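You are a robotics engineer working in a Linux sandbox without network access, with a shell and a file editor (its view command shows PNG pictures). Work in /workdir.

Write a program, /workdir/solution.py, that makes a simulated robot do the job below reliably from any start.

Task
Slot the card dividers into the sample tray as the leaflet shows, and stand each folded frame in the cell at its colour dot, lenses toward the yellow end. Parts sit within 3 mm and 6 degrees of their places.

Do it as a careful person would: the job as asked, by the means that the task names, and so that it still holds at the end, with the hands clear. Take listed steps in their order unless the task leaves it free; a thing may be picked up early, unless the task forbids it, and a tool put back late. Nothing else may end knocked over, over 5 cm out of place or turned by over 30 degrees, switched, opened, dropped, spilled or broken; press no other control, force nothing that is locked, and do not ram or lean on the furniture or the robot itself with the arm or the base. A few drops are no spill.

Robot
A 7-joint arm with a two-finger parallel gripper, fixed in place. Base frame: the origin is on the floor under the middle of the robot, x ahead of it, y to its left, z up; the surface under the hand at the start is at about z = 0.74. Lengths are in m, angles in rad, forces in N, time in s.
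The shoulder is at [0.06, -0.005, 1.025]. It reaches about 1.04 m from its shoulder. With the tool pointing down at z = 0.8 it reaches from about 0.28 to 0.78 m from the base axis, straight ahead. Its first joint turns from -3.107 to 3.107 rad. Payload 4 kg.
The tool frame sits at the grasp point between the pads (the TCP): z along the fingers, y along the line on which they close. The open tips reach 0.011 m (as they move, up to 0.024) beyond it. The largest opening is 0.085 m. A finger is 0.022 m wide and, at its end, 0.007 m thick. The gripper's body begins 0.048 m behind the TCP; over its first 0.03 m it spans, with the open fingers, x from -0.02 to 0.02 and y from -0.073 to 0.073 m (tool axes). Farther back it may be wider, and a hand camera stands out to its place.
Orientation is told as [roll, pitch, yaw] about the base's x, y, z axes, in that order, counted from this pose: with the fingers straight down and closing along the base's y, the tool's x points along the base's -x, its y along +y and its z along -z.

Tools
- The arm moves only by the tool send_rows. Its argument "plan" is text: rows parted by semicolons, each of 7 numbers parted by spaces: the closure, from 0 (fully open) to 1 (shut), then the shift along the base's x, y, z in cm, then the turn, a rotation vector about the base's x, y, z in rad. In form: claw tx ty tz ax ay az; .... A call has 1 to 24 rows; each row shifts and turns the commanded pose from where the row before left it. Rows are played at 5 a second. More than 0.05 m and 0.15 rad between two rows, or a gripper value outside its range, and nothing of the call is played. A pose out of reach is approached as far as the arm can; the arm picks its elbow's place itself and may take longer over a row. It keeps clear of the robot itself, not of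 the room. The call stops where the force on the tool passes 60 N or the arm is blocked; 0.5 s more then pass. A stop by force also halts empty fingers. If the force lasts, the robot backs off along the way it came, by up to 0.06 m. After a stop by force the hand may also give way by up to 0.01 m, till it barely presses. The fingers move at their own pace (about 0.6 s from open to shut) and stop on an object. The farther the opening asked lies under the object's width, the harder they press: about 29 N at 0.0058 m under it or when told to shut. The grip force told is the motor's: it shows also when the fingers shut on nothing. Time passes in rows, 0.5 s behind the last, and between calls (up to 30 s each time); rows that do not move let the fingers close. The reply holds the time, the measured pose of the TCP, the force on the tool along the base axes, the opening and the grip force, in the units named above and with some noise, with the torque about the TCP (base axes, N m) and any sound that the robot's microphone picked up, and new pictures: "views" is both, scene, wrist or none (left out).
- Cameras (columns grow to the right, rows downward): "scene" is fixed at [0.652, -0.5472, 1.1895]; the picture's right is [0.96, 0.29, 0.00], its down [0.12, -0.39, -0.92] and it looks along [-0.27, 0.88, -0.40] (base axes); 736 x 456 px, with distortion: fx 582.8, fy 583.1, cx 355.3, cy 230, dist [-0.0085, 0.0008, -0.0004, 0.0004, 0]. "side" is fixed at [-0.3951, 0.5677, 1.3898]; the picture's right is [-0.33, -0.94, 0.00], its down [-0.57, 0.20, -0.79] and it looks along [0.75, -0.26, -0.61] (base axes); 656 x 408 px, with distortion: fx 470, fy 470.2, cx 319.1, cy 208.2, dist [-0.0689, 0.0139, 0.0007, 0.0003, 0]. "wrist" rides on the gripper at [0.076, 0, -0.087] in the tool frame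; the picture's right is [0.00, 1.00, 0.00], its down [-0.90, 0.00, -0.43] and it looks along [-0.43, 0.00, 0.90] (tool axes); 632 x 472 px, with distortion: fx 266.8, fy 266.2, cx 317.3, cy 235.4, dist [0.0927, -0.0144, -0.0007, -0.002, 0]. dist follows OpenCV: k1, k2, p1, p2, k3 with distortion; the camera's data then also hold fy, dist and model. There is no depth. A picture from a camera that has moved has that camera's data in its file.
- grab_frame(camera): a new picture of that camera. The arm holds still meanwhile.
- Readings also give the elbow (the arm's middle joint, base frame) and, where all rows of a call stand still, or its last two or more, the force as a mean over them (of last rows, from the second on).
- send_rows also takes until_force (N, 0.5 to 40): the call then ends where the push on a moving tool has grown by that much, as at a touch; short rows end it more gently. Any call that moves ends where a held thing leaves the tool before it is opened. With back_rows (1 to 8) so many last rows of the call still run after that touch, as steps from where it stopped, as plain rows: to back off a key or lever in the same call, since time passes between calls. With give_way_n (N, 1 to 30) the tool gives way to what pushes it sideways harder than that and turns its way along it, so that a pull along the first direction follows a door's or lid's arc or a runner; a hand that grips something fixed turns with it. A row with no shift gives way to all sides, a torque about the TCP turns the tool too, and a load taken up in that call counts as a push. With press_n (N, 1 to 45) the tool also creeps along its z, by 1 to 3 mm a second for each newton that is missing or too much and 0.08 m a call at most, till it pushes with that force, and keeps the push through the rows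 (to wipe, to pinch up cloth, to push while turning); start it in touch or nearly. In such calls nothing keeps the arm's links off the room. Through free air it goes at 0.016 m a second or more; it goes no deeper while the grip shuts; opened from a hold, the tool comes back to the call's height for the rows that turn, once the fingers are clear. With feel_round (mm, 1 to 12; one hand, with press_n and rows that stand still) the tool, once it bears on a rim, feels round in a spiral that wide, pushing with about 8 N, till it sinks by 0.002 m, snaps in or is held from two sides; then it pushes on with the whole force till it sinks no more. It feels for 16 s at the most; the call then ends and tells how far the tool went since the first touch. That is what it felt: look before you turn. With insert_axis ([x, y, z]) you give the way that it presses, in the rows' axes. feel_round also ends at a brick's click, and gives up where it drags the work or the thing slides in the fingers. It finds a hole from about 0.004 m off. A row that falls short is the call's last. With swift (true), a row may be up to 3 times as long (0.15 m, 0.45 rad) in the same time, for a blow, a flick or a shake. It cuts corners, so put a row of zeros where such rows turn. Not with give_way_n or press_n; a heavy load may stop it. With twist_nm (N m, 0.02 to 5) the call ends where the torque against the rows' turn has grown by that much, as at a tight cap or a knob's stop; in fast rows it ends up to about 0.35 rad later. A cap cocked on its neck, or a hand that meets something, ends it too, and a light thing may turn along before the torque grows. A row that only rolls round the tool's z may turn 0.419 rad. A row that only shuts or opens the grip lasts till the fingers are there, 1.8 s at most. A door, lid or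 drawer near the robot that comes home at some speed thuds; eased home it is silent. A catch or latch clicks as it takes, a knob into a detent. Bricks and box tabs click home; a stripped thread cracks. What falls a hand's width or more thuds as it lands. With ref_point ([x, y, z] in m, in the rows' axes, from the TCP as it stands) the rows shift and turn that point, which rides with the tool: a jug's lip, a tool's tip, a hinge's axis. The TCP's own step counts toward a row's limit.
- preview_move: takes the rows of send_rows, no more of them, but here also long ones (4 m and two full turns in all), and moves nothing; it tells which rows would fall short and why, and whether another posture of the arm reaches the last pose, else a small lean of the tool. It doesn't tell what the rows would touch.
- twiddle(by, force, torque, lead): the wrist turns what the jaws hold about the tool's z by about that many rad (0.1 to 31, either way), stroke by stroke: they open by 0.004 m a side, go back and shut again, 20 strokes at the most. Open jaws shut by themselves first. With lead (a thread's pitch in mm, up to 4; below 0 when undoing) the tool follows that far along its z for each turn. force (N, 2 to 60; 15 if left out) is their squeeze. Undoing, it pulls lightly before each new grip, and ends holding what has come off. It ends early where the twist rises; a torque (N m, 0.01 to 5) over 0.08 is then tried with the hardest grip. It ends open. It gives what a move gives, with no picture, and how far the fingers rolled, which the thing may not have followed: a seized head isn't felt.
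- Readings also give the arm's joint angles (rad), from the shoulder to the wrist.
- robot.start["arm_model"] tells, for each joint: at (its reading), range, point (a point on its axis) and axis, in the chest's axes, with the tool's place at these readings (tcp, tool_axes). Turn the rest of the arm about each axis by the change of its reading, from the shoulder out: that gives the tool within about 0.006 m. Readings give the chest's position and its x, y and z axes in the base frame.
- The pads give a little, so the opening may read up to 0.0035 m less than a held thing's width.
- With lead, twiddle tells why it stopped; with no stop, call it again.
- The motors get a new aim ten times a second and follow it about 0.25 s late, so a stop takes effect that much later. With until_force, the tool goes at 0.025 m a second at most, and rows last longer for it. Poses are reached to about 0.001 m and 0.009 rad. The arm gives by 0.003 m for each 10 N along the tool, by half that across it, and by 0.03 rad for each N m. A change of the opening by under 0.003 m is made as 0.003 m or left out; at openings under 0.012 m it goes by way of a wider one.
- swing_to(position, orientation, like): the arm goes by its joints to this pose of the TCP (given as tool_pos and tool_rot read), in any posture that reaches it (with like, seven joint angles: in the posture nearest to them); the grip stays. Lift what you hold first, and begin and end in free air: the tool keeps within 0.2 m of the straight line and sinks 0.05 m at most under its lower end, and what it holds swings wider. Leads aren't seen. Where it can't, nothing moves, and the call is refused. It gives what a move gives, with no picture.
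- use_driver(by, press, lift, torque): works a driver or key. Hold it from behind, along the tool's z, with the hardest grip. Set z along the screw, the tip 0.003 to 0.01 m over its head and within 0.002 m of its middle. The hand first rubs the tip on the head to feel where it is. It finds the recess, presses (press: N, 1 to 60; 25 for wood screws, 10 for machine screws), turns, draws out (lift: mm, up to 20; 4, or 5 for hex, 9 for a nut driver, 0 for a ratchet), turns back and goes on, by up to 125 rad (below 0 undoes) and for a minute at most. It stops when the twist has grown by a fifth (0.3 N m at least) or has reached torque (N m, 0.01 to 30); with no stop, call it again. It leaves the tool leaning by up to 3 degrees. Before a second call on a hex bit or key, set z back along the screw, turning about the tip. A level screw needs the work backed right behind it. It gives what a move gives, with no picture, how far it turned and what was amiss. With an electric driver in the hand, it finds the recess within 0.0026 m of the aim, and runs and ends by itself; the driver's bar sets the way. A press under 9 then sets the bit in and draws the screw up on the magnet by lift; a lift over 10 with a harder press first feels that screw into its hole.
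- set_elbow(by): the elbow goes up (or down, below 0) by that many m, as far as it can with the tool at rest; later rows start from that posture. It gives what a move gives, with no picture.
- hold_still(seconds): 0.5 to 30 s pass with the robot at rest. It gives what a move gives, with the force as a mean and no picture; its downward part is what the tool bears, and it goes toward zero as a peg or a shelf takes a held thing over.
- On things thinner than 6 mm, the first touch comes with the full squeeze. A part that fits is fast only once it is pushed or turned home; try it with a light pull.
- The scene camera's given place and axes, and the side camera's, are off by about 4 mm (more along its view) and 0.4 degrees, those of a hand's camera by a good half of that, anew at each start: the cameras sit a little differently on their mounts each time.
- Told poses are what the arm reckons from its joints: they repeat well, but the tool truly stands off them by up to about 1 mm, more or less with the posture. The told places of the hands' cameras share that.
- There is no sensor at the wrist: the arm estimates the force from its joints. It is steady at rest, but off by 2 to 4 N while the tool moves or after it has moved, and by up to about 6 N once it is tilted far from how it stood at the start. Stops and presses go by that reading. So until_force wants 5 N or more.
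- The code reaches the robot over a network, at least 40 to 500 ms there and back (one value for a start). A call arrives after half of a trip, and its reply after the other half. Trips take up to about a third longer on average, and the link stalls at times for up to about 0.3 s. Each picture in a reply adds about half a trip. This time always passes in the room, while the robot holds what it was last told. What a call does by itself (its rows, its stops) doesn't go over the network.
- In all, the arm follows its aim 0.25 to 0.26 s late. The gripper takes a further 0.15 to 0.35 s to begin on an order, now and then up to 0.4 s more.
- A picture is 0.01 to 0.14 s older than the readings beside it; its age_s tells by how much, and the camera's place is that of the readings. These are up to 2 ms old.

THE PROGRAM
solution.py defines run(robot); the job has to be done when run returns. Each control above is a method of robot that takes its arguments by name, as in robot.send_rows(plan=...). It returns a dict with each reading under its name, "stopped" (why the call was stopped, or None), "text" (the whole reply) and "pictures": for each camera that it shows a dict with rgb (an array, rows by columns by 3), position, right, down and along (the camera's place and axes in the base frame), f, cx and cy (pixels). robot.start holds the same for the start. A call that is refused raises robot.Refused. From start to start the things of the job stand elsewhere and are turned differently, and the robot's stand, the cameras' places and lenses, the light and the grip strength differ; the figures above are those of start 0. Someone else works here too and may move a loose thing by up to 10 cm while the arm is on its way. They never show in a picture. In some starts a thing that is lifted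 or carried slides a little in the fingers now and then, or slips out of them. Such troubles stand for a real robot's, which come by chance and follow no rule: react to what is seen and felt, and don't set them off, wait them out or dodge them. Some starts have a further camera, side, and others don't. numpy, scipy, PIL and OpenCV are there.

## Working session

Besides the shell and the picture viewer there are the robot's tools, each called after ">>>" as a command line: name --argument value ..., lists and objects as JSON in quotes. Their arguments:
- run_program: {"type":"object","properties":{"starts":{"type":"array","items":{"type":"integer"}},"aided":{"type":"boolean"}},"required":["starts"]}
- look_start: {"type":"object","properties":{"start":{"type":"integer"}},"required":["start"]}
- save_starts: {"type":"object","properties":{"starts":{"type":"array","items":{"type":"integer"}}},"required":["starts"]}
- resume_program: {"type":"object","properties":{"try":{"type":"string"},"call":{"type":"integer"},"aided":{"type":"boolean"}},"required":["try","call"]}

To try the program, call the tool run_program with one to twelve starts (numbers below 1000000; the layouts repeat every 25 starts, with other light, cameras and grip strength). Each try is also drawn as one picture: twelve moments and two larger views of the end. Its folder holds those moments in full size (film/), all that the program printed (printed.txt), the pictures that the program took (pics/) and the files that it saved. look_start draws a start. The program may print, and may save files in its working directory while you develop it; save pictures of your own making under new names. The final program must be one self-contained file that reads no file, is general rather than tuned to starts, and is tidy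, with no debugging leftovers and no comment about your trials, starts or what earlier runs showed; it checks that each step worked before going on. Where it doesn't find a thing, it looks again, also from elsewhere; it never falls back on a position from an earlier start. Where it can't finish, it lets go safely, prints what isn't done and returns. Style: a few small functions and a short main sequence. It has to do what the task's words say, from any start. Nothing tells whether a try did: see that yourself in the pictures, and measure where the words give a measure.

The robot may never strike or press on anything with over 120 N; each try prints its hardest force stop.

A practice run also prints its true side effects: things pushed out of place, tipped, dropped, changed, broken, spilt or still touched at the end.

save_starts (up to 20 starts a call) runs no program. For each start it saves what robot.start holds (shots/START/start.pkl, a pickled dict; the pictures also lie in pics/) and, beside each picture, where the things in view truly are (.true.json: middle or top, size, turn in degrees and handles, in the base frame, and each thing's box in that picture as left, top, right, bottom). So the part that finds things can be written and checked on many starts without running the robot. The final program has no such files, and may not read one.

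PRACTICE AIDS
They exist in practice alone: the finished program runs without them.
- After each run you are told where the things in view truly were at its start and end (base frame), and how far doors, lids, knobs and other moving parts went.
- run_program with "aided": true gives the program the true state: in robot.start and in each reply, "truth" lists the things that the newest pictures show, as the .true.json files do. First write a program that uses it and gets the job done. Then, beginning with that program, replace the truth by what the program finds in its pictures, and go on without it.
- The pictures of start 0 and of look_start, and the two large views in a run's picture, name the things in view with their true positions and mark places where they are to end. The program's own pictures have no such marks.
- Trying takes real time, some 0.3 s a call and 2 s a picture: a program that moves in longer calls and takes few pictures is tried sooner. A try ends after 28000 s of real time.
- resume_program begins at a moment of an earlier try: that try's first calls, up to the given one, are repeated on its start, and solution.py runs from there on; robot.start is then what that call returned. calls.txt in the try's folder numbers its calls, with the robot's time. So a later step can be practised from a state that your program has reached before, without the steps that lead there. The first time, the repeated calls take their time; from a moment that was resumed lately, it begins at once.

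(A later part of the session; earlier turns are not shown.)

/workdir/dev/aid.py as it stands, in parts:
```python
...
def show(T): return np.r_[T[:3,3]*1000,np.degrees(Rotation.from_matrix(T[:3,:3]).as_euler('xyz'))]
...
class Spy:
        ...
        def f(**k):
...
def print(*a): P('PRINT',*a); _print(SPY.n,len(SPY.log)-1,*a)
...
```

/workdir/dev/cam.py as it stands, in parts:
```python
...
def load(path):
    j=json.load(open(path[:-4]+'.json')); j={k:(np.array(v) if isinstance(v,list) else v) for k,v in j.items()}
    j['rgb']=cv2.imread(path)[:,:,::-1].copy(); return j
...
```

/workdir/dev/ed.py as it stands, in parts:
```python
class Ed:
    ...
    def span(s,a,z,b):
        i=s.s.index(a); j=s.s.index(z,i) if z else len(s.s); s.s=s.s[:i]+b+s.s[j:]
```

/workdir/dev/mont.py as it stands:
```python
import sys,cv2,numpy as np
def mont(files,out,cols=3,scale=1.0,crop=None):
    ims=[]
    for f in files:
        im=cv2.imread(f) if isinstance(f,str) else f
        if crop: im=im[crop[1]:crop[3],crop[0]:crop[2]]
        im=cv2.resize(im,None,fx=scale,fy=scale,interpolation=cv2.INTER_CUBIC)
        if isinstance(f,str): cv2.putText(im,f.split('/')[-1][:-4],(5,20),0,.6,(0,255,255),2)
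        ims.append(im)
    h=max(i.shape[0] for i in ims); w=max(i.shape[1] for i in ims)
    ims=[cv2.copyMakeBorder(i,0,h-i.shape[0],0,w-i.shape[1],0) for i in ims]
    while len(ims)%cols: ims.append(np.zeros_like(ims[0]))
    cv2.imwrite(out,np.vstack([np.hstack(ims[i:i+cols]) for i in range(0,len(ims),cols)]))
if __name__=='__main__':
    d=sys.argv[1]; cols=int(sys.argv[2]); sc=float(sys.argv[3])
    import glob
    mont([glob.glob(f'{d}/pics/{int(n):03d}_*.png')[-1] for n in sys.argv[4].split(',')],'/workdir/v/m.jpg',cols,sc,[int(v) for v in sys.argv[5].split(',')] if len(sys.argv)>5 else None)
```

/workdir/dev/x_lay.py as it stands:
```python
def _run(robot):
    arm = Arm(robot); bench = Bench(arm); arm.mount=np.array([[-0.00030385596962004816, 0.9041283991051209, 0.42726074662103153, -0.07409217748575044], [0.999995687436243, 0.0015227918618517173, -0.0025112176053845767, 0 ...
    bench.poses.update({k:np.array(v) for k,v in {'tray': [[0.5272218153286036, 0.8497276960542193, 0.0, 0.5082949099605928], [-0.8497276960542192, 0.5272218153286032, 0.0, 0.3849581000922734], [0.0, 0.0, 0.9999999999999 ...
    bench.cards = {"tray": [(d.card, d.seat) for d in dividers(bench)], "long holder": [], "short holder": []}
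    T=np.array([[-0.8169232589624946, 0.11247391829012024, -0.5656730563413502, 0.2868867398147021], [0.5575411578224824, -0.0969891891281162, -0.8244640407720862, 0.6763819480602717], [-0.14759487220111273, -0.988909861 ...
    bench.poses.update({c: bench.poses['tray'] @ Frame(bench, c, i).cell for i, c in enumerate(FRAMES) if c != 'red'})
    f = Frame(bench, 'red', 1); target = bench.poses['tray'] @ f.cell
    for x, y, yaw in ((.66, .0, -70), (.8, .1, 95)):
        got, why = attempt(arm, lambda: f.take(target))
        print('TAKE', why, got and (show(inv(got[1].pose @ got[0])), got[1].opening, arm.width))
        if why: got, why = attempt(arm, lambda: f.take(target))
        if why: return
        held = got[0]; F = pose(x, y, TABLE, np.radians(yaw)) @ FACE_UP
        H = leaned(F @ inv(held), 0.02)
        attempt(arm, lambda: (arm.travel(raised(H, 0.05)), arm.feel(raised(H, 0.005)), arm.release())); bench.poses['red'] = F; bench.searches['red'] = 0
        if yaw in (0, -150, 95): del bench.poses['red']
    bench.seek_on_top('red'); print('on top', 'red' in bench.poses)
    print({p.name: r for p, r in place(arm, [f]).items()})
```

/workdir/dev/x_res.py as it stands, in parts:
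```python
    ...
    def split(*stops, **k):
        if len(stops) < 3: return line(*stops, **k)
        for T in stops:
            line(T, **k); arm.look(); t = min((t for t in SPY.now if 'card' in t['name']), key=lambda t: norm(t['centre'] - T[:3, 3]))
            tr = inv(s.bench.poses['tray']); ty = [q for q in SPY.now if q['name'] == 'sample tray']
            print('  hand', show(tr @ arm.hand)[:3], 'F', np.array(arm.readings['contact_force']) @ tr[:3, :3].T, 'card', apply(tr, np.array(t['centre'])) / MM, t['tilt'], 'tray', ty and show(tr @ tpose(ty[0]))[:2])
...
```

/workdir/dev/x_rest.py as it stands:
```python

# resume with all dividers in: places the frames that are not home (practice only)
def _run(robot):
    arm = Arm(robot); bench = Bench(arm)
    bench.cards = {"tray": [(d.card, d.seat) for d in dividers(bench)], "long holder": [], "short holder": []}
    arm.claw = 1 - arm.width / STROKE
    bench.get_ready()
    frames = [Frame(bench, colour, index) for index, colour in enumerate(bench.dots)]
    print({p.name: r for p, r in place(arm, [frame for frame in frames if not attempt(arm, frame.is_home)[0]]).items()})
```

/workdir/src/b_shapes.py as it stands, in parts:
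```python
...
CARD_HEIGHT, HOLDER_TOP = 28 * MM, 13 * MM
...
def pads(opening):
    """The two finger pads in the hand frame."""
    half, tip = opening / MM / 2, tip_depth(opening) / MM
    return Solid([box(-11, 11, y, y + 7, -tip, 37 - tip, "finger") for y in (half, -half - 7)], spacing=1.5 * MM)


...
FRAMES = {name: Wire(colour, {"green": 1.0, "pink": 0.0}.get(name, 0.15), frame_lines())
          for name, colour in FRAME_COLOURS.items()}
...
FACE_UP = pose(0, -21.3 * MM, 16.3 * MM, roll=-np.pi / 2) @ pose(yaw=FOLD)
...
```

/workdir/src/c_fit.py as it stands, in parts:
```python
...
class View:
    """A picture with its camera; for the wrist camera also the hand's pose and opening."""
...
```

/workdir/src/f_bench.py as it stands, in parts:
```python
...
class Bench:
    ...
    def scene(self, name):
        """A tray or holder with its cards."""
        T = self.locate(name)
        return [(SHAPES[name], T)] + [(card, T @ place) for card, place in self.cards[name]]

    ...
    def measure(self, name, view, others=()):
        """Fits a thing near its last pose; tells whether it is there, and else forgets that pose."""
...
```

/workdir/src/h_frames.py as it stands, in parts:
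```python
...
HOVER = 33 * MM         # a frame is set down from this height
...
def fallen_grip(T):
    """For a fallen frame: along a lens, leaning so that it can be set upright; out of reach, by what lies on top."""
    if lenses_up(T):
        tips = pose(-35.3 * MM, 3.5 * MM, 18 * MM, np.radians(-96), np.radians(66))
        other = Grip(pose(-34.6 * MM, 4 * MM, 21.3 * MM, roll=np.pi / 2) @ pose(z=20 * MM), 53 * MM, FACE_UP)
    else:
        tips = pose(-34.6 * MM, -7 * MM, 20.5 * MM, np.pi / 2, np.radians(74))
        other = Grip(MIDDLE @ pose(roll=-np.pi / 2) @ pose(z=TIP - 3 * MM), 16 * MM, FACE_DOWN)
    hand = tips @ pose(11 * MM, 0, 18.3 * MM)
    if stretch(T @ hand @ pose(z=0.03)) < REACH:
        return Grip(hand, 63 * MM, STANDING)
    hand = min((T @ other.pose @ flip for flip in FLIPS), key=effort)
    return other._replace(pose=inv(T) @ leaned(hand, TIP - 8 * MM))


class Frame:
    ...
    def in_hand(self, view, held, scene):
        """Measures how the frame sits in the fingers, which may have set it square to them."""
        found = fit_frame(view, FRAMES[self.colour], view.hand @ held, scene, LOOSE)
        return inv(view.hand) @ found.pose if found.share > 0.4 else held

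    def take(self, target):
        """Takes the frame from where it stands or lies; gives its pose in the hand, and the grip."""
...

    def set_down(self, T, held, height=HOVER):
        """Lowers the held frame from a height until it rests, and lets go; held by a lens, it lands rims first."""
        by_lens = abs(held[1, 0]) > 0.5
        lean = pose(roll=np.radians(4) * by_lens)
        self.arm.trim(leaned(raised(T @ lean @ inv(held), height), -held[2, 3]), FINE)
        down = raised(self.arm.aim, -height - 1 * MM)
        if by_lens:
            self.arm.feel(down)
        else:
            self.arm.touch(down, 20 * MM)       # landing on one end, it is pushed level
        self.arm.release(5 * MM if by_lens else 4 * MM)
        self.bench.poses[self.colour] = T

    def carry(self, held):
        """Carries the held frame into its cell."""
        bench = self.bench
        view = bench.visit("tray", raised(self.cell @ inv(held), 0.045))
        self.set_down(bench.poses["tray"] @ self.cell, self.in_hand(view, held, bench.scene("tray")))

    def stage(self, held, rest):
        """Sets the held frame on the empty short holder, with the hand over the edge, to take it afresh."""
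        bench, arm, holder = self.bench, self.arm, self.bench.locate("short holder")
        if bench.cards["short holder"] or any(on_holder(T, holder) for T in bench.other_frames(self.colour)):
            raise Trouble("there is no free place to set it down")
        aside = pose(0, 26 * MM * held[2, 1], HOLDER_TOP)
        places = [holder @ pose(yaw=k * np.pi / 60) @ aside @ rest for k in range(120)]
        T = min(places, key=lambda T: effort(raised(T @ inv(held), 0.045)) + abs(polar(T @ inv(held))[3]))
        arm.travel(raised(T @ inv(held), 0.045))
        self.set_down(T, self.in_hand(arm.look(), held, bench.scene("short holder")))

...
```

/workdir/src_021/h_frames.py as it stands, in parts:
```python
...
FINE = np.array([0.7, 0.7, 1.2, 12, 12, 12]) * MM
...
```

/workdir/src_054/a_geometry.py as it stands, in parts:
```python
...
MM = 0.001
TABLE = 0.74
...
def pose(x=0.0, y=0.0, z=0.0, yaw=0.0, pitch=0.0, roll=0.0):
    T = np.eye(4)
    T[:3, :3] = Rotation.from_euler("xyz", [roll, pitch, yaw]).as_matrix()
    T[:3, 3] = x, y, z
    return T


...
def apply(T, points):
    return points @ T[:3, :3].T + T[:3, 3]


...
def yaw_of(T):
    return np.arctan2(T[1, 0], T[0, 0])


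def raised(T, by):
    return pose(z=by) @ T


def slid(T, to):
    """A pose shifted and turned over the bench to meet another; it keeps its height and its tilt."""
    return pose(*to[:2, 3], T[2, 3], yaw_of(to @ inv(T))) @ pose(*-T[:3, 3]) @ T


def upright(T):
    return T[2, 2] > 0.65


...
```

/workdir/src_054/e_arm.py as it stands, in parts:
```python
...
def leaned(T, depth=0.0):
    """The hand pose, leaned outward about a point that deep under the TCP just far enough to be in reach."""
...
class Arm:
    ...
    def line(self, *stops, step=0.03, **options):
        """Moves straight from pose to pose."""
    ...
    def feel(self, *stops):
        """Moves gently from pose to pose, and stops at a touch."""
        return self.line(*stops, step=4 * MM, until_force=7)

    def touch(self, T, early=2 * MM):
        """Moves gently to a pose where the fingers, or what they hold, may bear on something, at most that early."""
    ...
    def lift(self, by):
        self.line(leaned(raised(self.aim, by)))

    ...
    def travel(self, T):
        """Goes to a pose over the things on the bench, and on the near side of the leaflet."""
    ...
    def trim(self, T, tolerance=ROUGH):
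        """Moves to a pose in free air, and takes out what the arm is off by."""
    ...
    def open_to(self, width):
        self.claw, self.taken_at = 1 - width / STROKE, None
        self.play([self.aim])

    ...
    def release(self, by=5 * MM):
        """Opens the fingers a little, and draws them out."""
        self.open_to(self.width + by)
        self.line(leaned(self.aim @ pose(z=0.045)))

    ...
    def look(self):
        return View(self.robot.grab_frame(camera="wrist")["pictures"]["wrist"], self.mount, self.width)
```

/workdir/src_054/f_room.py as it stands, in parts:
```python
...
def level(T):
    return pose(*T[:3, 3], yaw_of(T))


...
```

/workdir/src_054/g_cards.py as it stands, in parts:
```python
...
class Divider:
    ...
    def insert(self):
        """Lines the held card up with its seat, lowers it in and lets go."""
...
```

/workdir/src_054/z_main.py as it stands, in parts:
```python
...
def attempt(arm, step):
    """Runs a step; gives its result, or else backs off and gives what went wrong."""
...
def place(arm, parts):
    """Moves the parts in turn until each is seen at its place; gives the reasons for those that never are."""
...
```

View /workdir/runs/062_start326/film.png

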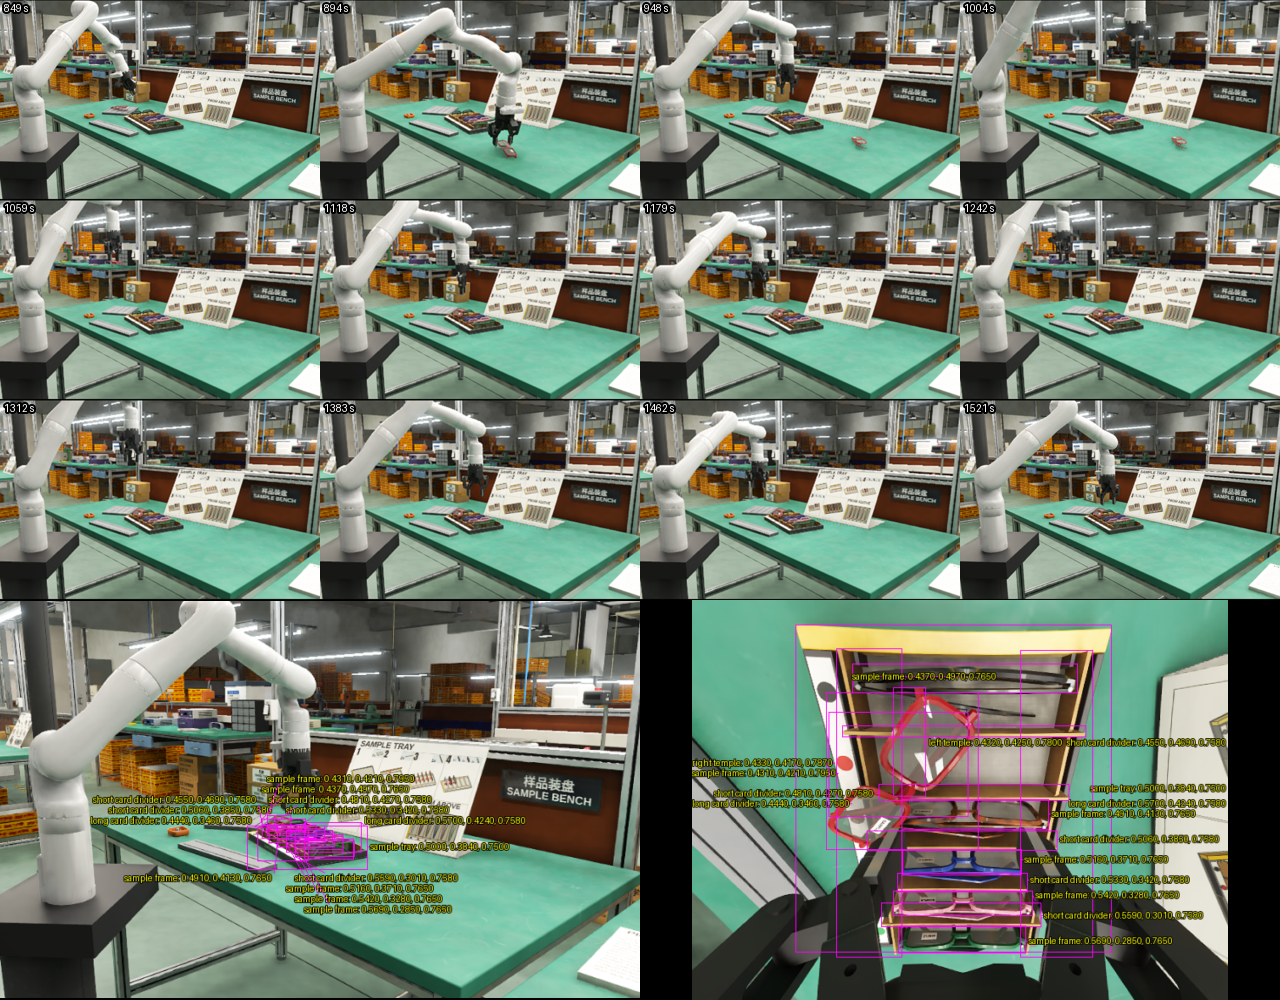

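```bash
cd /workdir && python3 - <<'E'
import sys; sys.path.insert(0,'dev')
from ed import Ed
with Ed('src/h_frames.py') as r:
    r('tips = pose(-35.3 * MM, 3.5 * MM, 18 * MM, np.radians(-96), np.radians(66))','tips = pose(-35.3 * MM, 1.8 * MM, 19 * MM, np.radians(-98), np.radians(66))')
s=open('dev/x_lay.py').read()
s=s[:s.index("    for x, y, yaw")]+'''    # practice set-up: stands the frame up from lenses-up, takes it back by the lens, lays it again
    for k in range(4):
        got, why = attempt(arm, lambda: f.take(target))
        print('TAKE', why, got and (show(got[1].pose @ got[0]), got[1].opening, arm.width))
        if why: return
        held, grip = got
        print('STAGED', attempt(arm, lambda: f.stage(held, grip.rest)))
        was = bench.poses['red']; hand = was @ grip.pose
        arm.line(hand @ pose(z=0.05)); ok = bench.measure('red', arm.look())
        print('AFTER', ok, ok and show(inv(was) @ bench.poses['red']))
        if not ok or not upright(bench.poses['red']) or k == 3: break
        F = raised(bench.poses['short holder'], HOLDER_TOP) @ pose(yaw=yaw_of(inv(bench.poses['short holder']) @ T) + 0.15 * k) @ FACE_UP
        def lay():
            S = bench.poses['red']; h = S @ pose(z=1.5 * MM) @ grip.pose; over = h @ pose(z=0.03)
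            arm.open_to(63 * MM); arm.trim(over, FINE); arm.touch(h @ inv(over) @ arm.aim); arm.grip(.048, .061)
            hd = inv(arm.hand) @ S; arm.lift(0.06); hd = f.in_hand(arm.look(), hd, ())
            H = leaned(F @ inv(hd), 0.02); arm.travel(raised(H, 0.05)); arm.feel(raised(H, 0.003)); arm.release(); bench.poses['red'] = F
        print('LAID', attempt(arm, lay))
    print({p.name: r for p, r in place(arm, [f]).items()})
'''
open('dev/x_lay2.py','w').write(s)
E
python3 dev/build.py src/z_main.py dev/aid.py dev/x_lay2.py
```

```text
(no output)
```

>>> resume_program --try "056_start326" --call 405 --aided true

```text
start 326: the program ran to its end; ended at 1069 s after 103 calls; force stops 0; side effects: none; picture: runs/063_start326/film.png
truly, at the start (base frame, m): sample tray middle [0.499, 0.384, 0.75], turned -58.0 degrees; long card divider middle [0.298, 0.269, 0.758], turned -39.0 degrees; long card divider middle [0.322, 0.299, 0.758], turned -39.0 degrees; short card divider middle [0.215, 0.669, 0.758], turned 79.0 degrees; short card divider middle [0.25, 0.662, 0.758], turned 79.0 degrees; short card divider middle [0.285, 0.655, 0.758], turned 79.0 degrees; short card divider middle [0.32, 0.648, 0.758], turned 79.0 degrees; short card divider middle [0.356, 0.64, 0.758], turned 79.0 degrees; sample frame middle [0.713, 0.211, 0.761], turned -137.0 degrees; sample frame middle [0.533, 0.103, 0.761], turned 53.0 degrees; sample frame middle [0.823, 0.147, 0.761], turned 117.0 degrees; sample frame middle [0.767, 0.07, 0.761], turned -29.0 degrees; sample frame middle [0.687, 0.271, 0.761], turned 34.0 degrees; sample frame middle [0.619, 0.075, 0.761], turned -130.0 degrees; left temple middle [0.519, 0.109, 0.766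], turned to 8.0 degrees (shut 8.0, open 90.0); right temple middle [0.531, 0.109, 0.766], turned to 0.0 degrees (shut 0.0, open 90.0)
truly, at the end (base frame, m): sample tray middle [0.5, 0.384, 0.75], turned -58.0 degrees; long card divider middle [0.57, 0.424, 0.758], turned -58.0 degrees; long card divider middle [0.444, 0.346, 0.758], turned -58.0 degrees; short card divider middle [0.559, 0.301, 0.758], turned 32.0 degrees; short card divider middle [0.533, 0.342, 0.758], turned 32.0 degrees; short card divider middle [0.506, 0.385, 0.758], turned 32.0 degrees; short card divider middle [0.481, 0.427, 0.758], turned 32.0 degrees; short card divider middle [0.454, 0.469, 0.758], turned 32.0 degrees; sample frame middle [0.437, 0.497, 0.765], turned -148.0 degrees; sample frame middle [0.465, 0.456, 0.765], turned -149.0 degrees; sample frame middle [0.491, 0.413, 0.765], turned -149.0 degrees; sample frame middle [0.516, 0.371, 0.765], turned -148.0 degrees; sample frame middle [0.542, 0.328, 0.765], turned -148.0 degrees; sample frame middle [0.569, 0.285, 0.765], turned -146.0 degrees; left temple middle [0.475, 0.445, 0.77], turned to 8.0 degrees (shut 8.0, open 90.0); right temple middle [0.49, 0.407, 0.77], turned to 0.0 degrees (shut 0.0, open 90.0)
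truly, parts that move: left temple turns from 8 (shut) to 90 (open) degrees: 8 at the start, 8 to 8.2 on the way, 8 at the end; right temple turns from 0 (shut) to 90 (open) degrees: 0 at the start, 0 to 0.6 on the way, 0 at the end
11 1 TAKE None (array([ 2.78,  2.33,  4.7 , -0.33, -4.5 ,  2.51]), 0.063, 0.0556)
11 1 STAGE red frame
16 2 TROUBLE stage/set_down/feel it slipped out of the fingers
20 2 STAGED (None, 'it slipped out of the fingers')
22 3 AFTER False False
40 11 SEARCH take/locate 4 []
53 14 STAGE red frame
74 17 STAGE red frame
103 22 {}
again [] dots False pics 23 calls 103 time 1068.6
```

```bash
cd /workdir && grep -v "visit tray\|visit shold" runs/063_start326/log.txt | cut -c1-240
```

```text
2 0 take red 0.81 0.90 233 d [-0.4  -0.36  0.14  1.07  0.09  0.54] true 1.4 17.1 20.9 yaw -8.5 tilt 90
7 0 take/pinch/touch/feel z 57.4 F [-1.3, -1.5, 0.9] w 62.9 None 
8 0 take/pinch/touch z 53.9 F [0.0, 0.1, -0.3] w 62.9 None 
9 0 take/pinch/grip/open_to z 54.6 F [-0.2, 1.3, 2.6] w 58.0 None 
11 1 take/in_hand red 0.73 0.78 262 d [ 1.5   1.24  4.08 -0.49 -4.33  2.16] true 2.5 20.4 20.7 yaw -10.5 tilt 90
11 1 PRINT TAKE None (array([ 2.78,  2.33,  4.7 , -0.33, -4.5 ,  2.51]), 0.063, 0.0556)
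11 1 PRINT STAGE red frame
14 2 stage/in_hand red 0.77 0.84 278 d [ 0.09  0.16 -0.06 -0.58 -0.03 -0.12] true -1.7 2.4 -0.4 yaw -0.4 tilt 1
16 2 stage/set_down/feel z 32.5 F [-2.4, -0.9, -0.8] w 0.0 stopped in row 9: the held thing left the tool; the commanded pose is now the measured one 
16 2 PRINT TROUBLE stage/set_down/feel it slipped out of the fingers
20 2 PRINT STAGED (None, 'it slipped out of the fingers')
22 3  red 0.29 0.30 90 d [-16.12  -2.43 -10.58  -0.9  -31.07  -0.85] true 1.1 21.8 16.8 yaw -5.4 tilt 90
22 3  red 0.19 0.26 76 d [ 25.99  -1.01 -38.58   0.27 -16.63  -0.15] true 12.1 -5.4 41.0 yaw -0.3 tilt 90
22 3 PRINT AFTER False False
22 3 MOVE red frame
40 11 SPOT {'tray': [507, 384, 740, 0, 0, -58], 'long holder': [309, 283, 740, 0, 0, -39], 'short holder': [286, 654, 740, 0, 0, -101], 'tin': [129, 498, 740, 0, 0, -138]}
40 11 PRINT SEARCH take/locate 4 []
42 12 take/locate red 0.20 0.36 109 d [  2.25 -14.94   1.58   1.97   1.32  25.17] true -15.2 15.4 -2.5 yaw -2.7 tilt 90
42 12 take/locate red 0.40 0.47 213 d [ 13.74  -0.15  -7.69  -0.83 -67.45   1.21] true 1.9 -6.4 23.7 yaw -0.5 tilt 90
42 12 take/locate red 0.57 0.47 183 d [  11.21   -2.71   49.25 -178.13  -66.55  176.24] true -2.0 19.4 19.3 yaw 1.6 tilt 90
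44 13 take red 0.93 0.93 231 d [-2.13 -0.38 -1.08 -0.31  1.47  0.1 ] true 2.3 16.6 22.4 yaw -8.1 tilt 90
49 13 take/pinch/touch/feel z 53.4 F [0.0, -0.9, -0.3] w 53.6 None 
50 13 take/pinch/touch z 49.2 F [-0.4, 0.3, -0.8] w 53.6 None 
51 13 take/pinch/grip/open_to z 49.5 F [-0.8, -0.3, -0.3] w 42.8 None 
53 14 take/in_hand red 0.78 0.77 207 d [ 0.29 -0.81 -1.06  0.78 -0.91 -0.14] true 2.5 16.8 22.3 yaw -7.2 tilt 89
53 14 PRINT STAGE red frame
55 15 stage/in_hand red 0.73 0.79 197 d [ 0.03 -0.43  0.05 -1.   -0.06 -0.07] true 2.4 17.6 23.0 yaw -7.8 tilt 90
59 15 stage/set_down/touch/feel z 51.0 F [-0.4, -0.3, 0.2] w 42.8 None 
60 15 stage/set_down/touch z 49.4 F [-1.5, -1.1, 3.2] w 42.8 None 
64 16 take red 0.88 0.93 240 d [ 2.48 -0.55  1.35  1.57  0.72  0.27] true 1.1 17.0 20.2 yaw -8.3 tilt 90
70 16 take/pinch/touch/feel z 56.9 F [-0.7, -0.6, 0.6] w 63.1 None 
71 16 take/pinch/touch z 53.3 F [-0.2, 0.0, 0.2] w 63.1 None 
72 16 take/pinch/grip/open_to z 54.6 F [1.0, -1.0, 2.2] w 57.5 None 
74 17 take/in_hand red 0.67 0.72 240 d [ 2.71  1.42  4.82 -0.17 -4.56  2.26] true 2.1 20.2 20.4 yaw -10.3 tilt 90
74 17 PRINT STAGE red frame
77 18 stage/in_hand red 0.76 0.79 274 d [ 0.18  0.15 -0.17 -0.79  0.03 -0.06] true -2.2 2.4 -0.2 yaw 0.0 tilt 1
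80 18 stage/set_down/feel z 33.2 F [-3.0, -0.3, 0.4] w 54.7 stopped in row 9: the force on the tool changed by as much as was asked; the commanded pose now lies on the ro 
85 19 take red 0.92 0.70 362 d [ 0.17  4.62  0.23 -0.15 -0.02  4.22] true -1.3 -1.5 -0.2 yaw 0.2 tilt 0
89 19 take/pinch/touch/feel z 63.3 F [-0.1, -0.1, -0.2] w 33.6 None 
90 19 take/pinch/touch z 59.0 F [-0.6, -0.5, 0.7] w 33.6 None 
91 19 take/pinch/grip/open_to z 59.4 F [-0.8, -0.4, 0.9] w 23.9 None 
93 20 take/in_hand red 0.94 0.58 332 d [-0.48  1.52  0.48 -0.69 -0.4   0.45] true -0.4 -0.6 -0.6 yaw -0.1 tilt 0
96 21 carry/in_hand red 0.92 0.67 323 d [ 0.2  -0.05 -0.27  0.04 -0.35  0.07] true -0.6 -1.3 -0.8 yaw 0.3 tilt 1
98 21 carry/set_down/touch/feel z 52.8 F [0.0, -0.6, -0.1] w 23.9 None 
99 21 carry/set_down/touch z 50.9 F [-1.4, -1.1, 4.3] w 23.9 None 
103 22 is_home/is_home red 0.83 0.51 392 d [-1.54 -0.69  0.29 -0.04 -0.01 -0.31] true 1.0 0.3 -0.3 yaw -0.5 tilt 0
103 22 HOME red frame True
103 22 PRINT {}
```

View /workdir/runs/063_start326/film.png

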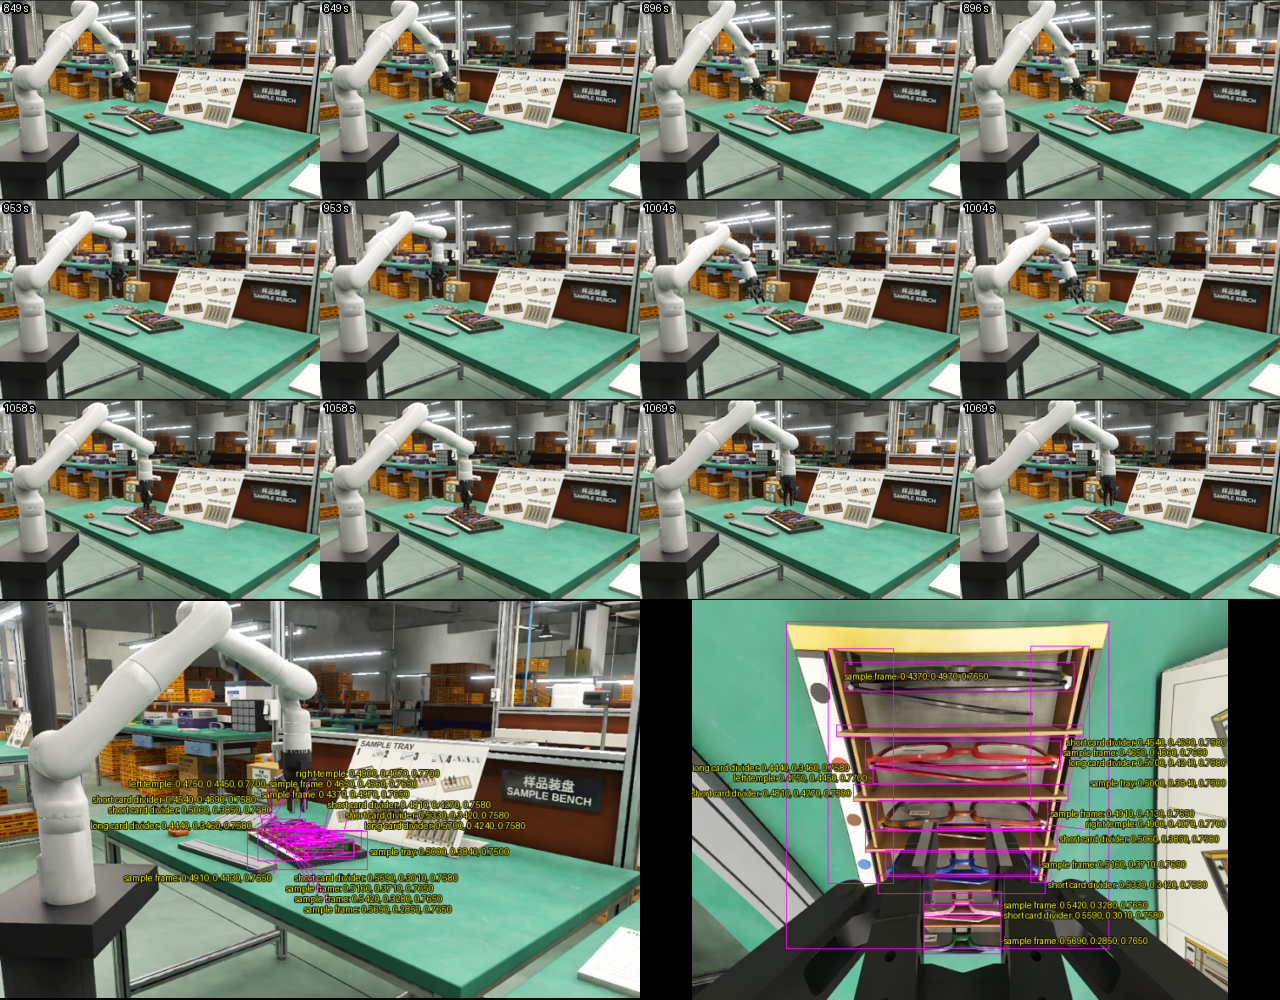

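```bash
cd /workdir/dev && cat > t_sunk.py <<'E'
from lib import *
for r in sorted(glob.glob('/workdir/runs/0[3-6]*')):
    if not os.path.exists(r+'/log.txt') or 'stage/set_down' not in open(r+'/log.txt').read(): continue
    L=pickle.load(open(r+'/log.pkl','rb')); M=L['moves']
    for e in L['log']:
        if e['tag'].endswith('stage/in_hand') and e['width']>.05:
            v=View(dict(e['pic'],rgb=np.zeros((4,4,3),np.uint8)),L['mount'],e['width']); held=inv(v.hand)@e['fits'][-1][2]
            out=''
            for n,tag,m in [m for m in M if m[0]>e['call']][:9]:
                if 'set_down' in tag and ('feel' in tag or tag.endswith('touch')):
                    ro,pi,ya=m['tool_rot']; H=pose(*m['tool_pos'],ya,pi,ro); z0=TABLE+HOLDER_TOP
                    W=FRAMES['red']; foot=(apply(H@held,W.points)[:,2]-2.1*MM).min()
                    out+=' | %s pad %.1f frame %.1f w %.0f %s'%(tag.split('/')[-1],(apply(H,pads(e['width']).points)[:,2].min()-z0)/MM,(foot-z0)/MM,m['grip_width']/MM,'STOP'*bool(m['stopped']))
            print(r[14:],'front' if held[2,1]<0 else 'back',out)
E
python3 t_sunk.py
```

```text
(no output)
```

```bash
cd /workdir/dev && grep -l "stage/set_down" ../runs/*/log.txt | tr '\n' ' '; python3 - <<'E'
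import pickle
L=pickle.load(open('/workdir/runs/063_start326/log.pkl','rb'))
print([(e['tag'],e['width']) for e in L['log'] if 'stage' in e['tag']])
E
sed -i "s#e\['tag'\].endswith('stage/in_hand')#e['tag'].endswith('stage')#; s#0\[3-6\]\*#0[1-6]*#" t_sunk.py; python3 t_sunk.py
```

```text
../runs/019_start15/log.txt ../runs/020_start23/log.txt ../runs/021_start23/log.txt ../runs/021_start32/log.txt ../runs/040_start119/log.txt ../runs/042_start110/log.txt ../runs/042_start119/log.txt ../runs/042_start201/log.txt ../runs/044_start202/log.txt ../runs/044_start214/log.txt ../runs/046_start210/log.txt ../runs/049_start235/log.txt ../runs/049_start239/log.txt ../runs/049_start244/log.txt ../runs/051_start119/log.txt ../runs/051_start244/log.txt ../runs/053_start244/log.txt ../runs/053_start260/log.txt ../runs/053_start269/log.txt ../runs/053_start273/log.txt ../runs/055_start323/log.txt ../runs/055_start326/log.txt ../runs/055_start327/log.txt ../runs/058_start326/log.txt ../runs/062_start326/log.txt ../runs/063_start326/log.txt [('stage', 0.0556), ('stage', 0.0428), ('stage', 0.0547)]
019_start15 back  | feel pad 1.2 frame 1.3 w 60  | touch pad 0.4 frame 0.5 w 60 
019_start15 back 
019_start15 back  | feel pad -0.0 frame 3.5 w 57  | touch pad -0.1 frame 3.2 w 57 
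019_start15 back  | feel pad 1.6 frame 3.2 w 57  | touch pad 0.2 frame 1.7 w 57 
021_start32 back  | feel pad 0.8 frame 2.1 w 59  | touch pad 0.7 frame 1.8 w 59 
055_start326 back  | feel pad 0.2 frame 6.2 w 56 STOP | touch pad -0.2 frame 5.3 w 0 STOP
058_start326 front  | feel pad 0.1 frame 9.2 w 54 STOP
062_start326 front  | feel pad 0.1 frame 7.4 w 56 STOP
063_start326 front  | feel pad -0.3 frame 6.2 w 0 STOP
063_start326 front  | feel pad 0.1 frame 7.4 w 55 STOP
```

```bash
cd /workdir && python3 - <<'E'
import sys; sys.path.insert(0,'dev')
from ed import Ed
with Ed('src/h_frames.py') as r:
    r.span('    def set_down','    def carry','''    def set_down(self, T, held, height=HOVER):
        """Lowers the held frame from a height until it rests, and lets go; landing on one end, it is pushed level."""
        self.arm.trim(leaned(raised(T @ inv(held), height), -held[2, 3]), FINE)
        self.arm.touch(raised(self.arm.aim, -height - 1 * MM), 20 * MM)
        self.arm.release(4 * MM)
        self.bench.poses[self.colour] = T

    def stand_up(self, T, held):
        """Lowers a frame that is held by a lens, rims first, and lets go before the fingertips would be pressed."""
        arm = self.arm
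        arm.trim(leaned(raised(T @ pose(roll=np.radians(4)) @ inv(held), HOVER), -held[2, 3]), FINE)
        under_tips = apply(arm.hand, pads(arm.width).points)[:, 2].min() - T[2, 3]
        arm.feel(raised(arm.aim, -min(HOVER, under_tips - 1 * MM)))
        arm.release()
        self.bench.poses[self.colour] = T

''')
    r('''        self.set_down(T, self.in_hand(arm.look(), held, bench.scene("short holder")))''','''        lower = self.stand_up if abs(held[1, 0]) > 0.5 else self.set_down
        lower(T, self.in_hand(arm.look(), held, bench.scene("short holder")))''')
E
python3 dev/build.py src/z_main.py dev/aid.py dev/x_lay2.py
```

```text
(no output)
```

>>> resume_program --try "056_start326" --call 405 --aided true

```text
start 326: the program ran to its end; ended at 1056 s after 134 calls; force stops 0; side effects: none; picture: runs/064_start326/film.png
truly, at the start (base frame, m): sample tray middle [0.499, 0.384, 0.75], turned -58.0 degrees; long card divider middle [0.298, 0.269, 0.758], turned -39.0 degrees; long card divider middle [0.322, 0.299, 0.758], turned -39.0 degrees; short card divider middle [0.215, 0.669, 0.758], turned 79.0 degrees; short card divider middle [0.25, 0.662, 0.758], turned 79.0 degrees; short card divider middle [0.285, 0.655, 0.758], turned 79.0 degrees; short card divider middle [0.32, 0.648, 0.758], turned 79.0 degrees; short card divider middle [0.356, 0.64, 0.758], turned 79.0 degrees; sample frame middle [0.713, 0.211, 0.761], turned -137.0 degrees; sample frame middle [0.533, 0.103, 0.761], turned 53.0 degrees; sample frame middle [0.823, 0.147, 0.761], turned 117.0 degrees; sample frame middle [0.767, 0.07, 0.761], turned -29.0 degrees; sample frame middle [0.687, 0.271, 0.761], turned 34.0 degrees; sample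 frame middle [0.619, 0.075, 0.761], turned -130.0 degrees; left temple middle [0.519, 0.109, 0.766], turned to 8.0 degrees (shut 8.0, open 90.0); right temple middle [0.531, 0.109, 0.766], turned to 0.0 degrees (shut 0.0, open 90.0)
truly, at the end (base frame, m): sample tray middle [0.5, 0.384, 0.75], turned -58.0 degrees; long card divider middle [0.57, 0.424, 0.758], turned -58.0 degrees; long card divider middle [0.444, 0.346, 0.758], turned -58.0 degrees; short card divider middle [0.559, 0.301, 0.758], turned 32.0 degrees; short card divider middle [0.533, 0.342, 0.758], turned 32.0 degrees; short card divider middle [0.506, 0.385, 0.758], turned 32.0 degrees; short card divider middle [0.481, 0.427, 0.758], turned 32.0 degrees; short card divider middle [0.454, 0.469, 0.758], turned 32.0 degrees; sample frame middle [0.437, 0.497, 0.765], turned -148.0 degrees; sample frame middle [0.465, 0.455, 0.765], turned -148.0 degrees; sample frame middle [0.491, 0.413, 0.765], turned -149.0 degrees; sample frame middle [0.516, 0.371, 0.765], turned -148.0 degrees; sample frame middle [0.542, 0.328, 0.765], turned -148.0 degrees; sample frame middle [0.569, 0.285, 0.765], turned -146.0 degrees; left temple middle [0.475, 0.444, 0.77], turned to 8.0 degrees (shut 8.0, open 90.0); right temple middle [0.49, 0.407, 0.77], turned to 0.0 degrees (shut 0.0, open 90.0)
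truly, parts that move: left temple turns from 8 (shut) to 90 (open) degrees: 8 at the start, 8 to 8.1 on the way, 8 at the end; right temple turns from 0 (shut) to 90 (open) degrees: 0 at the start, 0 to 0.6 on the way, 0 at the end
11 1 TAKE None (array([ 2.67,  2.07,  4.79, -0.38, -4.37,  2.83]), 0.063, 0.0556)
11 1 STAGE red frame
18 2 STAGED (None, None)
20 3 AFTER True [0.94 0.61 0.   0.   0.   2.58]
26 3 TROUBLE grip the fingers missed it
30 3 LAID (None, 'the fingers missed it')
40 5 TAKE None (array([-1.28,  1.11,  0.35, -0.95,  1.14,  0.78]), 0.033, 0.0239)
40 5 STAGE red frame
49 6 STAGED (None, None)
51 7 AFTER True [-0.26  0.26  0.    0.    0.   -0.02]
58 7 TROUBLE grip the fingers missed it
59 7 LAID (None, 'the fingers missed it')
71 9 TAKE None (array([ 0.55,  1.18,  0.13, -0.62, -0.41,  0.41]), 0.033, 0.0239)
71 9 STAGE red frame
80 10 STAGED (None, None)
82 11 AFTER True [-1.24  0.21  0.    0.    0.    0.21]
90 11 TROUBLE grip the fingers missed it
91 11 LAID (None, 'the fingers missed it')
103 13 TAKE None (array([ 0.34,  1.43,  0.92, -0.1 , -0.72,  0.12]), 0.033, 0.0239)
103 13 STAGE red frame
111 14 STAGED (None, None)
113 15 AFTER True [-0.6  -0.64  0.    0.    0.   -0.02]
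134 19 {}
again [] dots False pics 20 calls 134 time 1055.0
```

```bash
cd /workdir && python3 - <<'E'
import sys; sys.path.insert(0,'dev')
from ed import Ed
with Ed('src/h_frames.py') as r:
    r('''        self.off = inv(target) @ slid(target, found.pose)
''','''        bench.poses[self.colour] = slid(target, found.pose)
        self.off = inv(target) @ bench.poses[self.colour]
''')
E
python3 dev/build.py src/z_main.py dev/aid.py dev/x_rest.py; for r in 019_start15 061_start326 055_start326; do echo $r; wc -l runs/$r/calls.txt; tail -1 runs/$r/printed.txt; done; ls runs/019_start15/pics | head -3; grep -n "TROUBLE\|STAGE\|SEARCH" runs/055_start326/printed.txt | head; sed -n '460,475p' runs/061_start326/calls.txt; ls runs/061_start326/pics | grep png | tr '\n' ' '
```

```text
019_start15
752 runs/019_start15/calls.txt
again ['brown frame', 'pink frame', 'green frame'] dots True pics 126 calls 425 time 1447.4
061_start326
567 runs/061_start326/calls.txt
again [] dots False pics 41 calls 162 time 1251.9
055_start326
476 runs/055_start326/calls.txt
again ['red frame', 'red frame', 'red frame', 'red frame', 'red frame'] dots True pics 137 calls 476 time 1031.2
371_wrist.json
371_wrist.png
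377_wrist.json
1:212 52 TROUBLE carry/visit/travel it slipped out of the fingers
2:227 55 STAGE brown frame
3:330 75 STAGE red frame
4:336 76 TROUBLE stage/set_down/touch it slipped out of the fingers
5:363 86 SEARCH take/locate 4 []
6:383 95 SEARCH take/locate 4 []
7:385 96 TROUBLE take it did not show where it was
8:405 105 SEARCH take/locate 4 []
9:425 114 SEARCH take/locate 4 []
10:445 123 SEARCH take/locate 4 []
460 974.1 s send_rows
461 976.3 s send_rows
462 977.4 s send_rows
463 979.3 s send_rows
464 981.3 s send_rows
465 981.6 s grab_frame
466 988.3 s send_rows
467 993.2 s send_rows
468 996.5 s send_rows
469 997.9 s send_rows
470 999.1 s send_rows
471 1004.8 s send_rows
472 1007.0 s send_rows
473 1010.0 s send_rows
474 1010.3 s grab_frame
475 1012.3 s send_rows
454_wrist.png 456_wrist.png 465_wrist.png 473_wrist.png 475_wrist.png 477_wrist.png 480_wrist.png 482_wrist.png 484_wrist.png 486_wrist.png 488_wrist.png 492_wrist.png 501_wrist.png 507_wrist.png 516_wrist.png 526_wrist.png 528_wrist.png 530_wrist.png 532_wrist.png 534_wrist.png 536_wrist.png 538_wrist.png 540_wrist.png 544_wrist.png 553_wrist.png 559_wrist.png 568_wrist.png 577_wrist.png 579_wrist.png 581_wrist.png 583_wrist.png 585_wrist.png 587_wrist.png 589_wrist.png 591_wrist.png 594_wrist.png 596_wrist.png 599_wrist.png 601_wrist.png 611_wrist.png 613_wrist.png 623_wrist.png 
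```

>>> resume_program --try "019_start15" --call 327 --aided true

```text
start 15: the program ran to its end; ended at 2239 s after 832 calls; force stops 0; side effects: none; picture: runs/065_start15/film.png
truly, at the start (base frame, m): sample tray middle [0.459, 0.345, 0.75], turned -46.0 degrees; long card divider middle [0.269, 0.252, 0.758], turned -49.0 degrees; long card divider middle [0.298, 0.277, 0.758], turned -49.0 degrees; short card divider middle [0.223, 0.667, 0.758], turned 26.0 degrees; short card divider middle [0.239, 0.635, 0.758], turned 26.0 degrees; short card divider middle [0.255, 0.602, 0.758], turned 26.0 degrees; short card divider middle [0.27, 0.57, 0.758], turned 26.0 degrees; short card divider middle [0.286, 0.537, 0.758], turned 26.0 degrees; sample frame middle [0.621, 0.241, 0.761], turned 40.0 degrees; sample frame middle [0.517, 0.117, 0.761], turned -147.0 degrees; sample frame middle [0.808, 0.116, 0.761], turned 90.0 degrees; sample frame middle [0.667, 0.003, 0.761], turned -73.0 degrees; sample frame middle [0.688, 0.357, 0.761], turned 104.0 degrees; sample frame middle [0.576, 0.064, 0.761], turned -142.0 degrees; steel test ball middle [0.146, 0.425, 0.752], turned -77.0 degrees; odds tin middle [0.146, 0.425, 0.749], turned -77.0 degrees
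truly, at the end (base frame, m): sample tray middle [0.459, 0.344, 0.75], turned -46.0 degrees; long card divider middle [0.519, 0.399, 0.758], turned 134.0 degrees; long card divider middle [0.413, 0.295, 0.758], turned 134.0 degrees; short card divider middle [0.536, 0.276, 0.758], turned 44.0 degrees; short card divider middle [0.501, 0.311, 0.758], turned 44.0 degrees; short card divider middle [0.466, 0.347, 0.758], turned 44.0 degrees; short card divider middle [0.432, 0.382, 0.758], turned 44.0 degrees; short card divider middle [0.397, 0.418, 0.758], turned 44.0 degrees; sample frame middle [0.23, 0.524, 0.76], turned 148.0 degrees; sample frame middle [0.41, 0.405, 0.765], turned -136.0 degrees; sample frame middle [0.847, 0.108, 0.747], turned 90.0 degrees; sample frame middle [0.637, -0.005, 0.747], turned -57.0 degrees; sample frame middle [0.712, 0.361, 0.747], turned 97.0 degrees; sample frame middle [0.334, 0.6, 0.76], turned 47.0 degrees; left temple middle [0.423, 0.397, 0.77], turned to 8.0 degrees (shut 8.0, open 90.0); right temple middle [0.411, 0.399, 0.77], turned to 0.0 degrees (shut 0.0, open 90.0)
truly, parts that move: right temple turns from 0 (shut) to 90 (open) degrees: 0 at the start, 0 to 1.2 on the way, 0 at the end; left temple turns from 8 (shut) to 90 (open) degrees: 8 at the start, 8 to 8.2 on the way, 8 at the end; left temple turns from 8 (shut) to 90 (open) degrees: 8 at the start, 8 to 8 on the way, 8 at the end; left temple turns from 8 (shut) to 90 (open) degrees: 8 at the start, 8 to 8 on the way, 8 at the end; left temple turns from 8 (shut) to 90 (open) degrees: 8 at the start, 8 to 8 on the way, 8 at the end; left temple turns from 8 (shut) to 90 (open) degrees: 8.1 at the start, 8.1 to 8.1 on the way, 8.1 at the end; left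 temple turns from 8 (shut) to 90 (open) degrees: 8 at the start, 8 to 8 on the way, 8 at the end; left temple turns from 8 (shut) to 90 (open) degrees: 8 at the start, 8 to 8 on the way, 8 at the end
pink frame
492 134 TROUBLE stage there is no free place to set it down
518 143 SEARCH take/locate 7 ['blue', 'brown', 'pink']
532 146 STAGE green frame
532 146 TROUBLE stage there is no free place to set it down
558 156 SEARCH take/locate 7 ['blue', 'brown', 'pink']
573 159 STAGE black frame
573 159 TROUBLE stage there is no free place to set it down
591 162 STAGE brown frame
591 162 TROUBLE stage there is no free place to set it down
611 165 STAGE blue frame
611 165 TROUBLE stage there is no free place to set it down
631 168 STAGE pink frame
631 168 TROUBLE stage there is no free place to set it down
651 171 STAGE green frame
651 171 TROUBLE stage there is no free place to set it down
669 174 STAGE black frame
669 174 TROUBLE stage there is no free place to set it down
688 177 STAGE brown frame
688 177 TROUBLE stage there is no free place to set it down
706 179 TROUBLE take/pinch/lift it slipped out of the fingers
720 182 STAGE pink frame
720 182 TROUBLE stage there is no free place to set it down
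738 185 STAGE green frame
738 185 TROUBLE stage there is no free place to set it down
757 188 STAGE black frame
757 188 TROUBLE stage there is no free place to set it down
775 191 STAGE brown frame
775 191 TROUBLE stage there is no free place to set it down
794 194 STAGE blue frame
794 194 TROUBLE stage there is no free place to set it down
812 197 STAGE pink frame
812 197 TROUBLE stage there is no free place to set it down
829 199 TROUBLE take/pinch/grip the fingers missed it
832 200 {'black frame': 'there is no free place to set it down', 'brown frame': 'there is no free place to set it down', 'blue frame': 'there is no free place to set it down', 'pink frame': 'there is no free place to set it down', 'green frame': 'the fingers missed it'}
TILTED sample frame [0.23, 0.524, 0.76] 148.0 90 [0.753, 0.766]
TILTED sample frame [0.847, 0.108, 0.747] 90.0 90 [0.74, 0.753]
TILTED sample frame [0.637, -0.005, 0.747] -57.0 90 [0.74, 0.753]
TILTED sample frame [0.712, 0.361, 0.747] 97.0 90 [0.74, 0.753]
TILTED sample frame [0.334, 0.6, 0.76] 47.0 90 [0.753, 0.766]
again ['black frame', 'brown frame', 'blue frame', 'pink frame', 'green frame', 'black frame', 'brown frame', 'blue frame', 'pink frame', 'green frame', 'black frame', 'brown frame', 'blue frame', 'pink frame', 'green frame', 'black frame', 'brown frame', 'blue frame', 'pink frame', 'green frame', 'black frame', 'brown frame', 'blue frame', 'pink frame', 'green frame'] dots True pics 201 calls 832 time 2238.9
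```

>>> resume_program --try "061_start326" --call 470 --aided true

```text
start 326: the program ran to its end; ended at 1723 s after 234 calls; force stops 0; side effects: none; picture: runs/066_start326/film.png
truly, at the start (base frame, m): sample tray middle [0.499, 0.384, 0.75], turned -58.0 degrees; long card divider middle [0.298, 0.269, 0.758], turned -39.0 degrees; long card divider middle [0.322, 0.299, 0.758], turned -39.0 degrees; short card divider middle [0.215, 0.669, 0.758], turned 79.0 degrees; short card divider middle [0.25, 0.662, 0.758], turned 79.0 degrees; short card divider middle [0.285, 0.655, 0.758], turned 79.0 degrees; short card divider middle [0.32, 0.648, 0.758], turned 79.0 degrees; short card divider middle [0.356, 0.64, 0.758], turned 79.0 degrees; sample frame middle [0.713, 0.211, 0.761], turned -137.0 degrees; sample frame middle [0.533, 0.103, 0.761], turned 53.0 degrees; sample frame middle [0.823, 0.147, 0.761], turned 117.0 degrees; sample frame middle [0.767, 0.07, 0.761], turned -29.0 degrees; sample frame middle [0.687, 0.271, 0.761], turned 34.0 degrees; sample frame middle [0.619, 0.075, 0.761], turned -130.0 degrees; left temple middle [0.519, 0.109, 0.766], turned to 8.0 degrees (shut 8.0, open 90.0); right temple middle [0.531, 0.109, 0.766], turned to 0.0 degrees (shut 0.0, open 90.0)
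truly, at the end (base frame, m): sample tray middle [0.5, 0.384, 0.75], turned -58.0 degrees; long card divider middle [0.57, 0.424, 0.758], turned -58.0 degrees; long card divider middle [0.444, 0.346, 0.758], turned -58.0 degrees; short card divider middle [0.559, 0.301, 0.758], turned 32.0 degrees; short card divider middle [0.533, 0.342, 0.758], turned 32.0 degrees; short card divider middle [0.506, 0.385, 0.758], turned 32.0 degrees; short card divider middle [0.481, 0.427, 0.758], turned 32.0 degrees; short card divider middle [0.455, 0.469, 0.758], turned 32.0 degrees; sample frame middle [0.437, 0.497, 0.765], turned -148.0 degrees; sample frame middle [0.541, 0.07, 0.76], turned -143.0 degrees; sample frame middle [0.491, 0.413, 0.765], turned -149.0 degrees; sample frame middle [0.516, 0.371, 0.765], turned -148.0 degrees; sample frame middle [0.542, 0.328, 0.765], turned -148.0 degrees; sample frame middle [0.569, 0.285, 0.765], turned -146.0 degrees; right temple middle [0.49, 0.407, 0.77], turned to 0.0 degrees (shut 0.0, open 90.0); left temple middle [0.501, 0.402, 0.77], turned to 8.0 degrees (shut 8.0, open 90.0)
truly, parts that move: left temple turns from 8 (shut) to 90 (open) degrees: 8 at the start, 8 to 8.2 on the way, 8 at the end; right temple turns from 0 (shut) to 90 (open) degrees: 0 at the start, 0 to 1 on the way, 0 at the end
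19 7 SEARCH get_ready/locate 5 ['red']
25 10 SEARCH get_ready 5 ['red']
51 18 TROUBLE take/pinch/lift it slipped out of the fingers
76 28 SEARCH take/locate 4 []
103 40 SEARCH take/locate 4 []
129 52 SEARCH take/locate 4 []
139 56 TROUBLE take/locate the red frame was not found
159 65 SEARCH take/locate 4 []
186 77 SEARCH take/locate 4 []
212 89 SEARCH take/locate 4 []
222 93 TROUBLE take/locate the red frame was not found
225 94 TROUBLE take/locate the red frame was not found
228 95 TROUBLE take/locate the red frame was not found
231 96 TROUBLE take/locate the red frame was not found
234 97 {'red frame': 'the red frame was not found'}
TILTED sample frame [0.541, 0.07, 0.76] -143.0 156 [0.738, 0.782]
again ['red frame', 'red frame', 'red frame', 'red frame', 'red frame'] dots True pics 98 calls 234 time 1722.0
```

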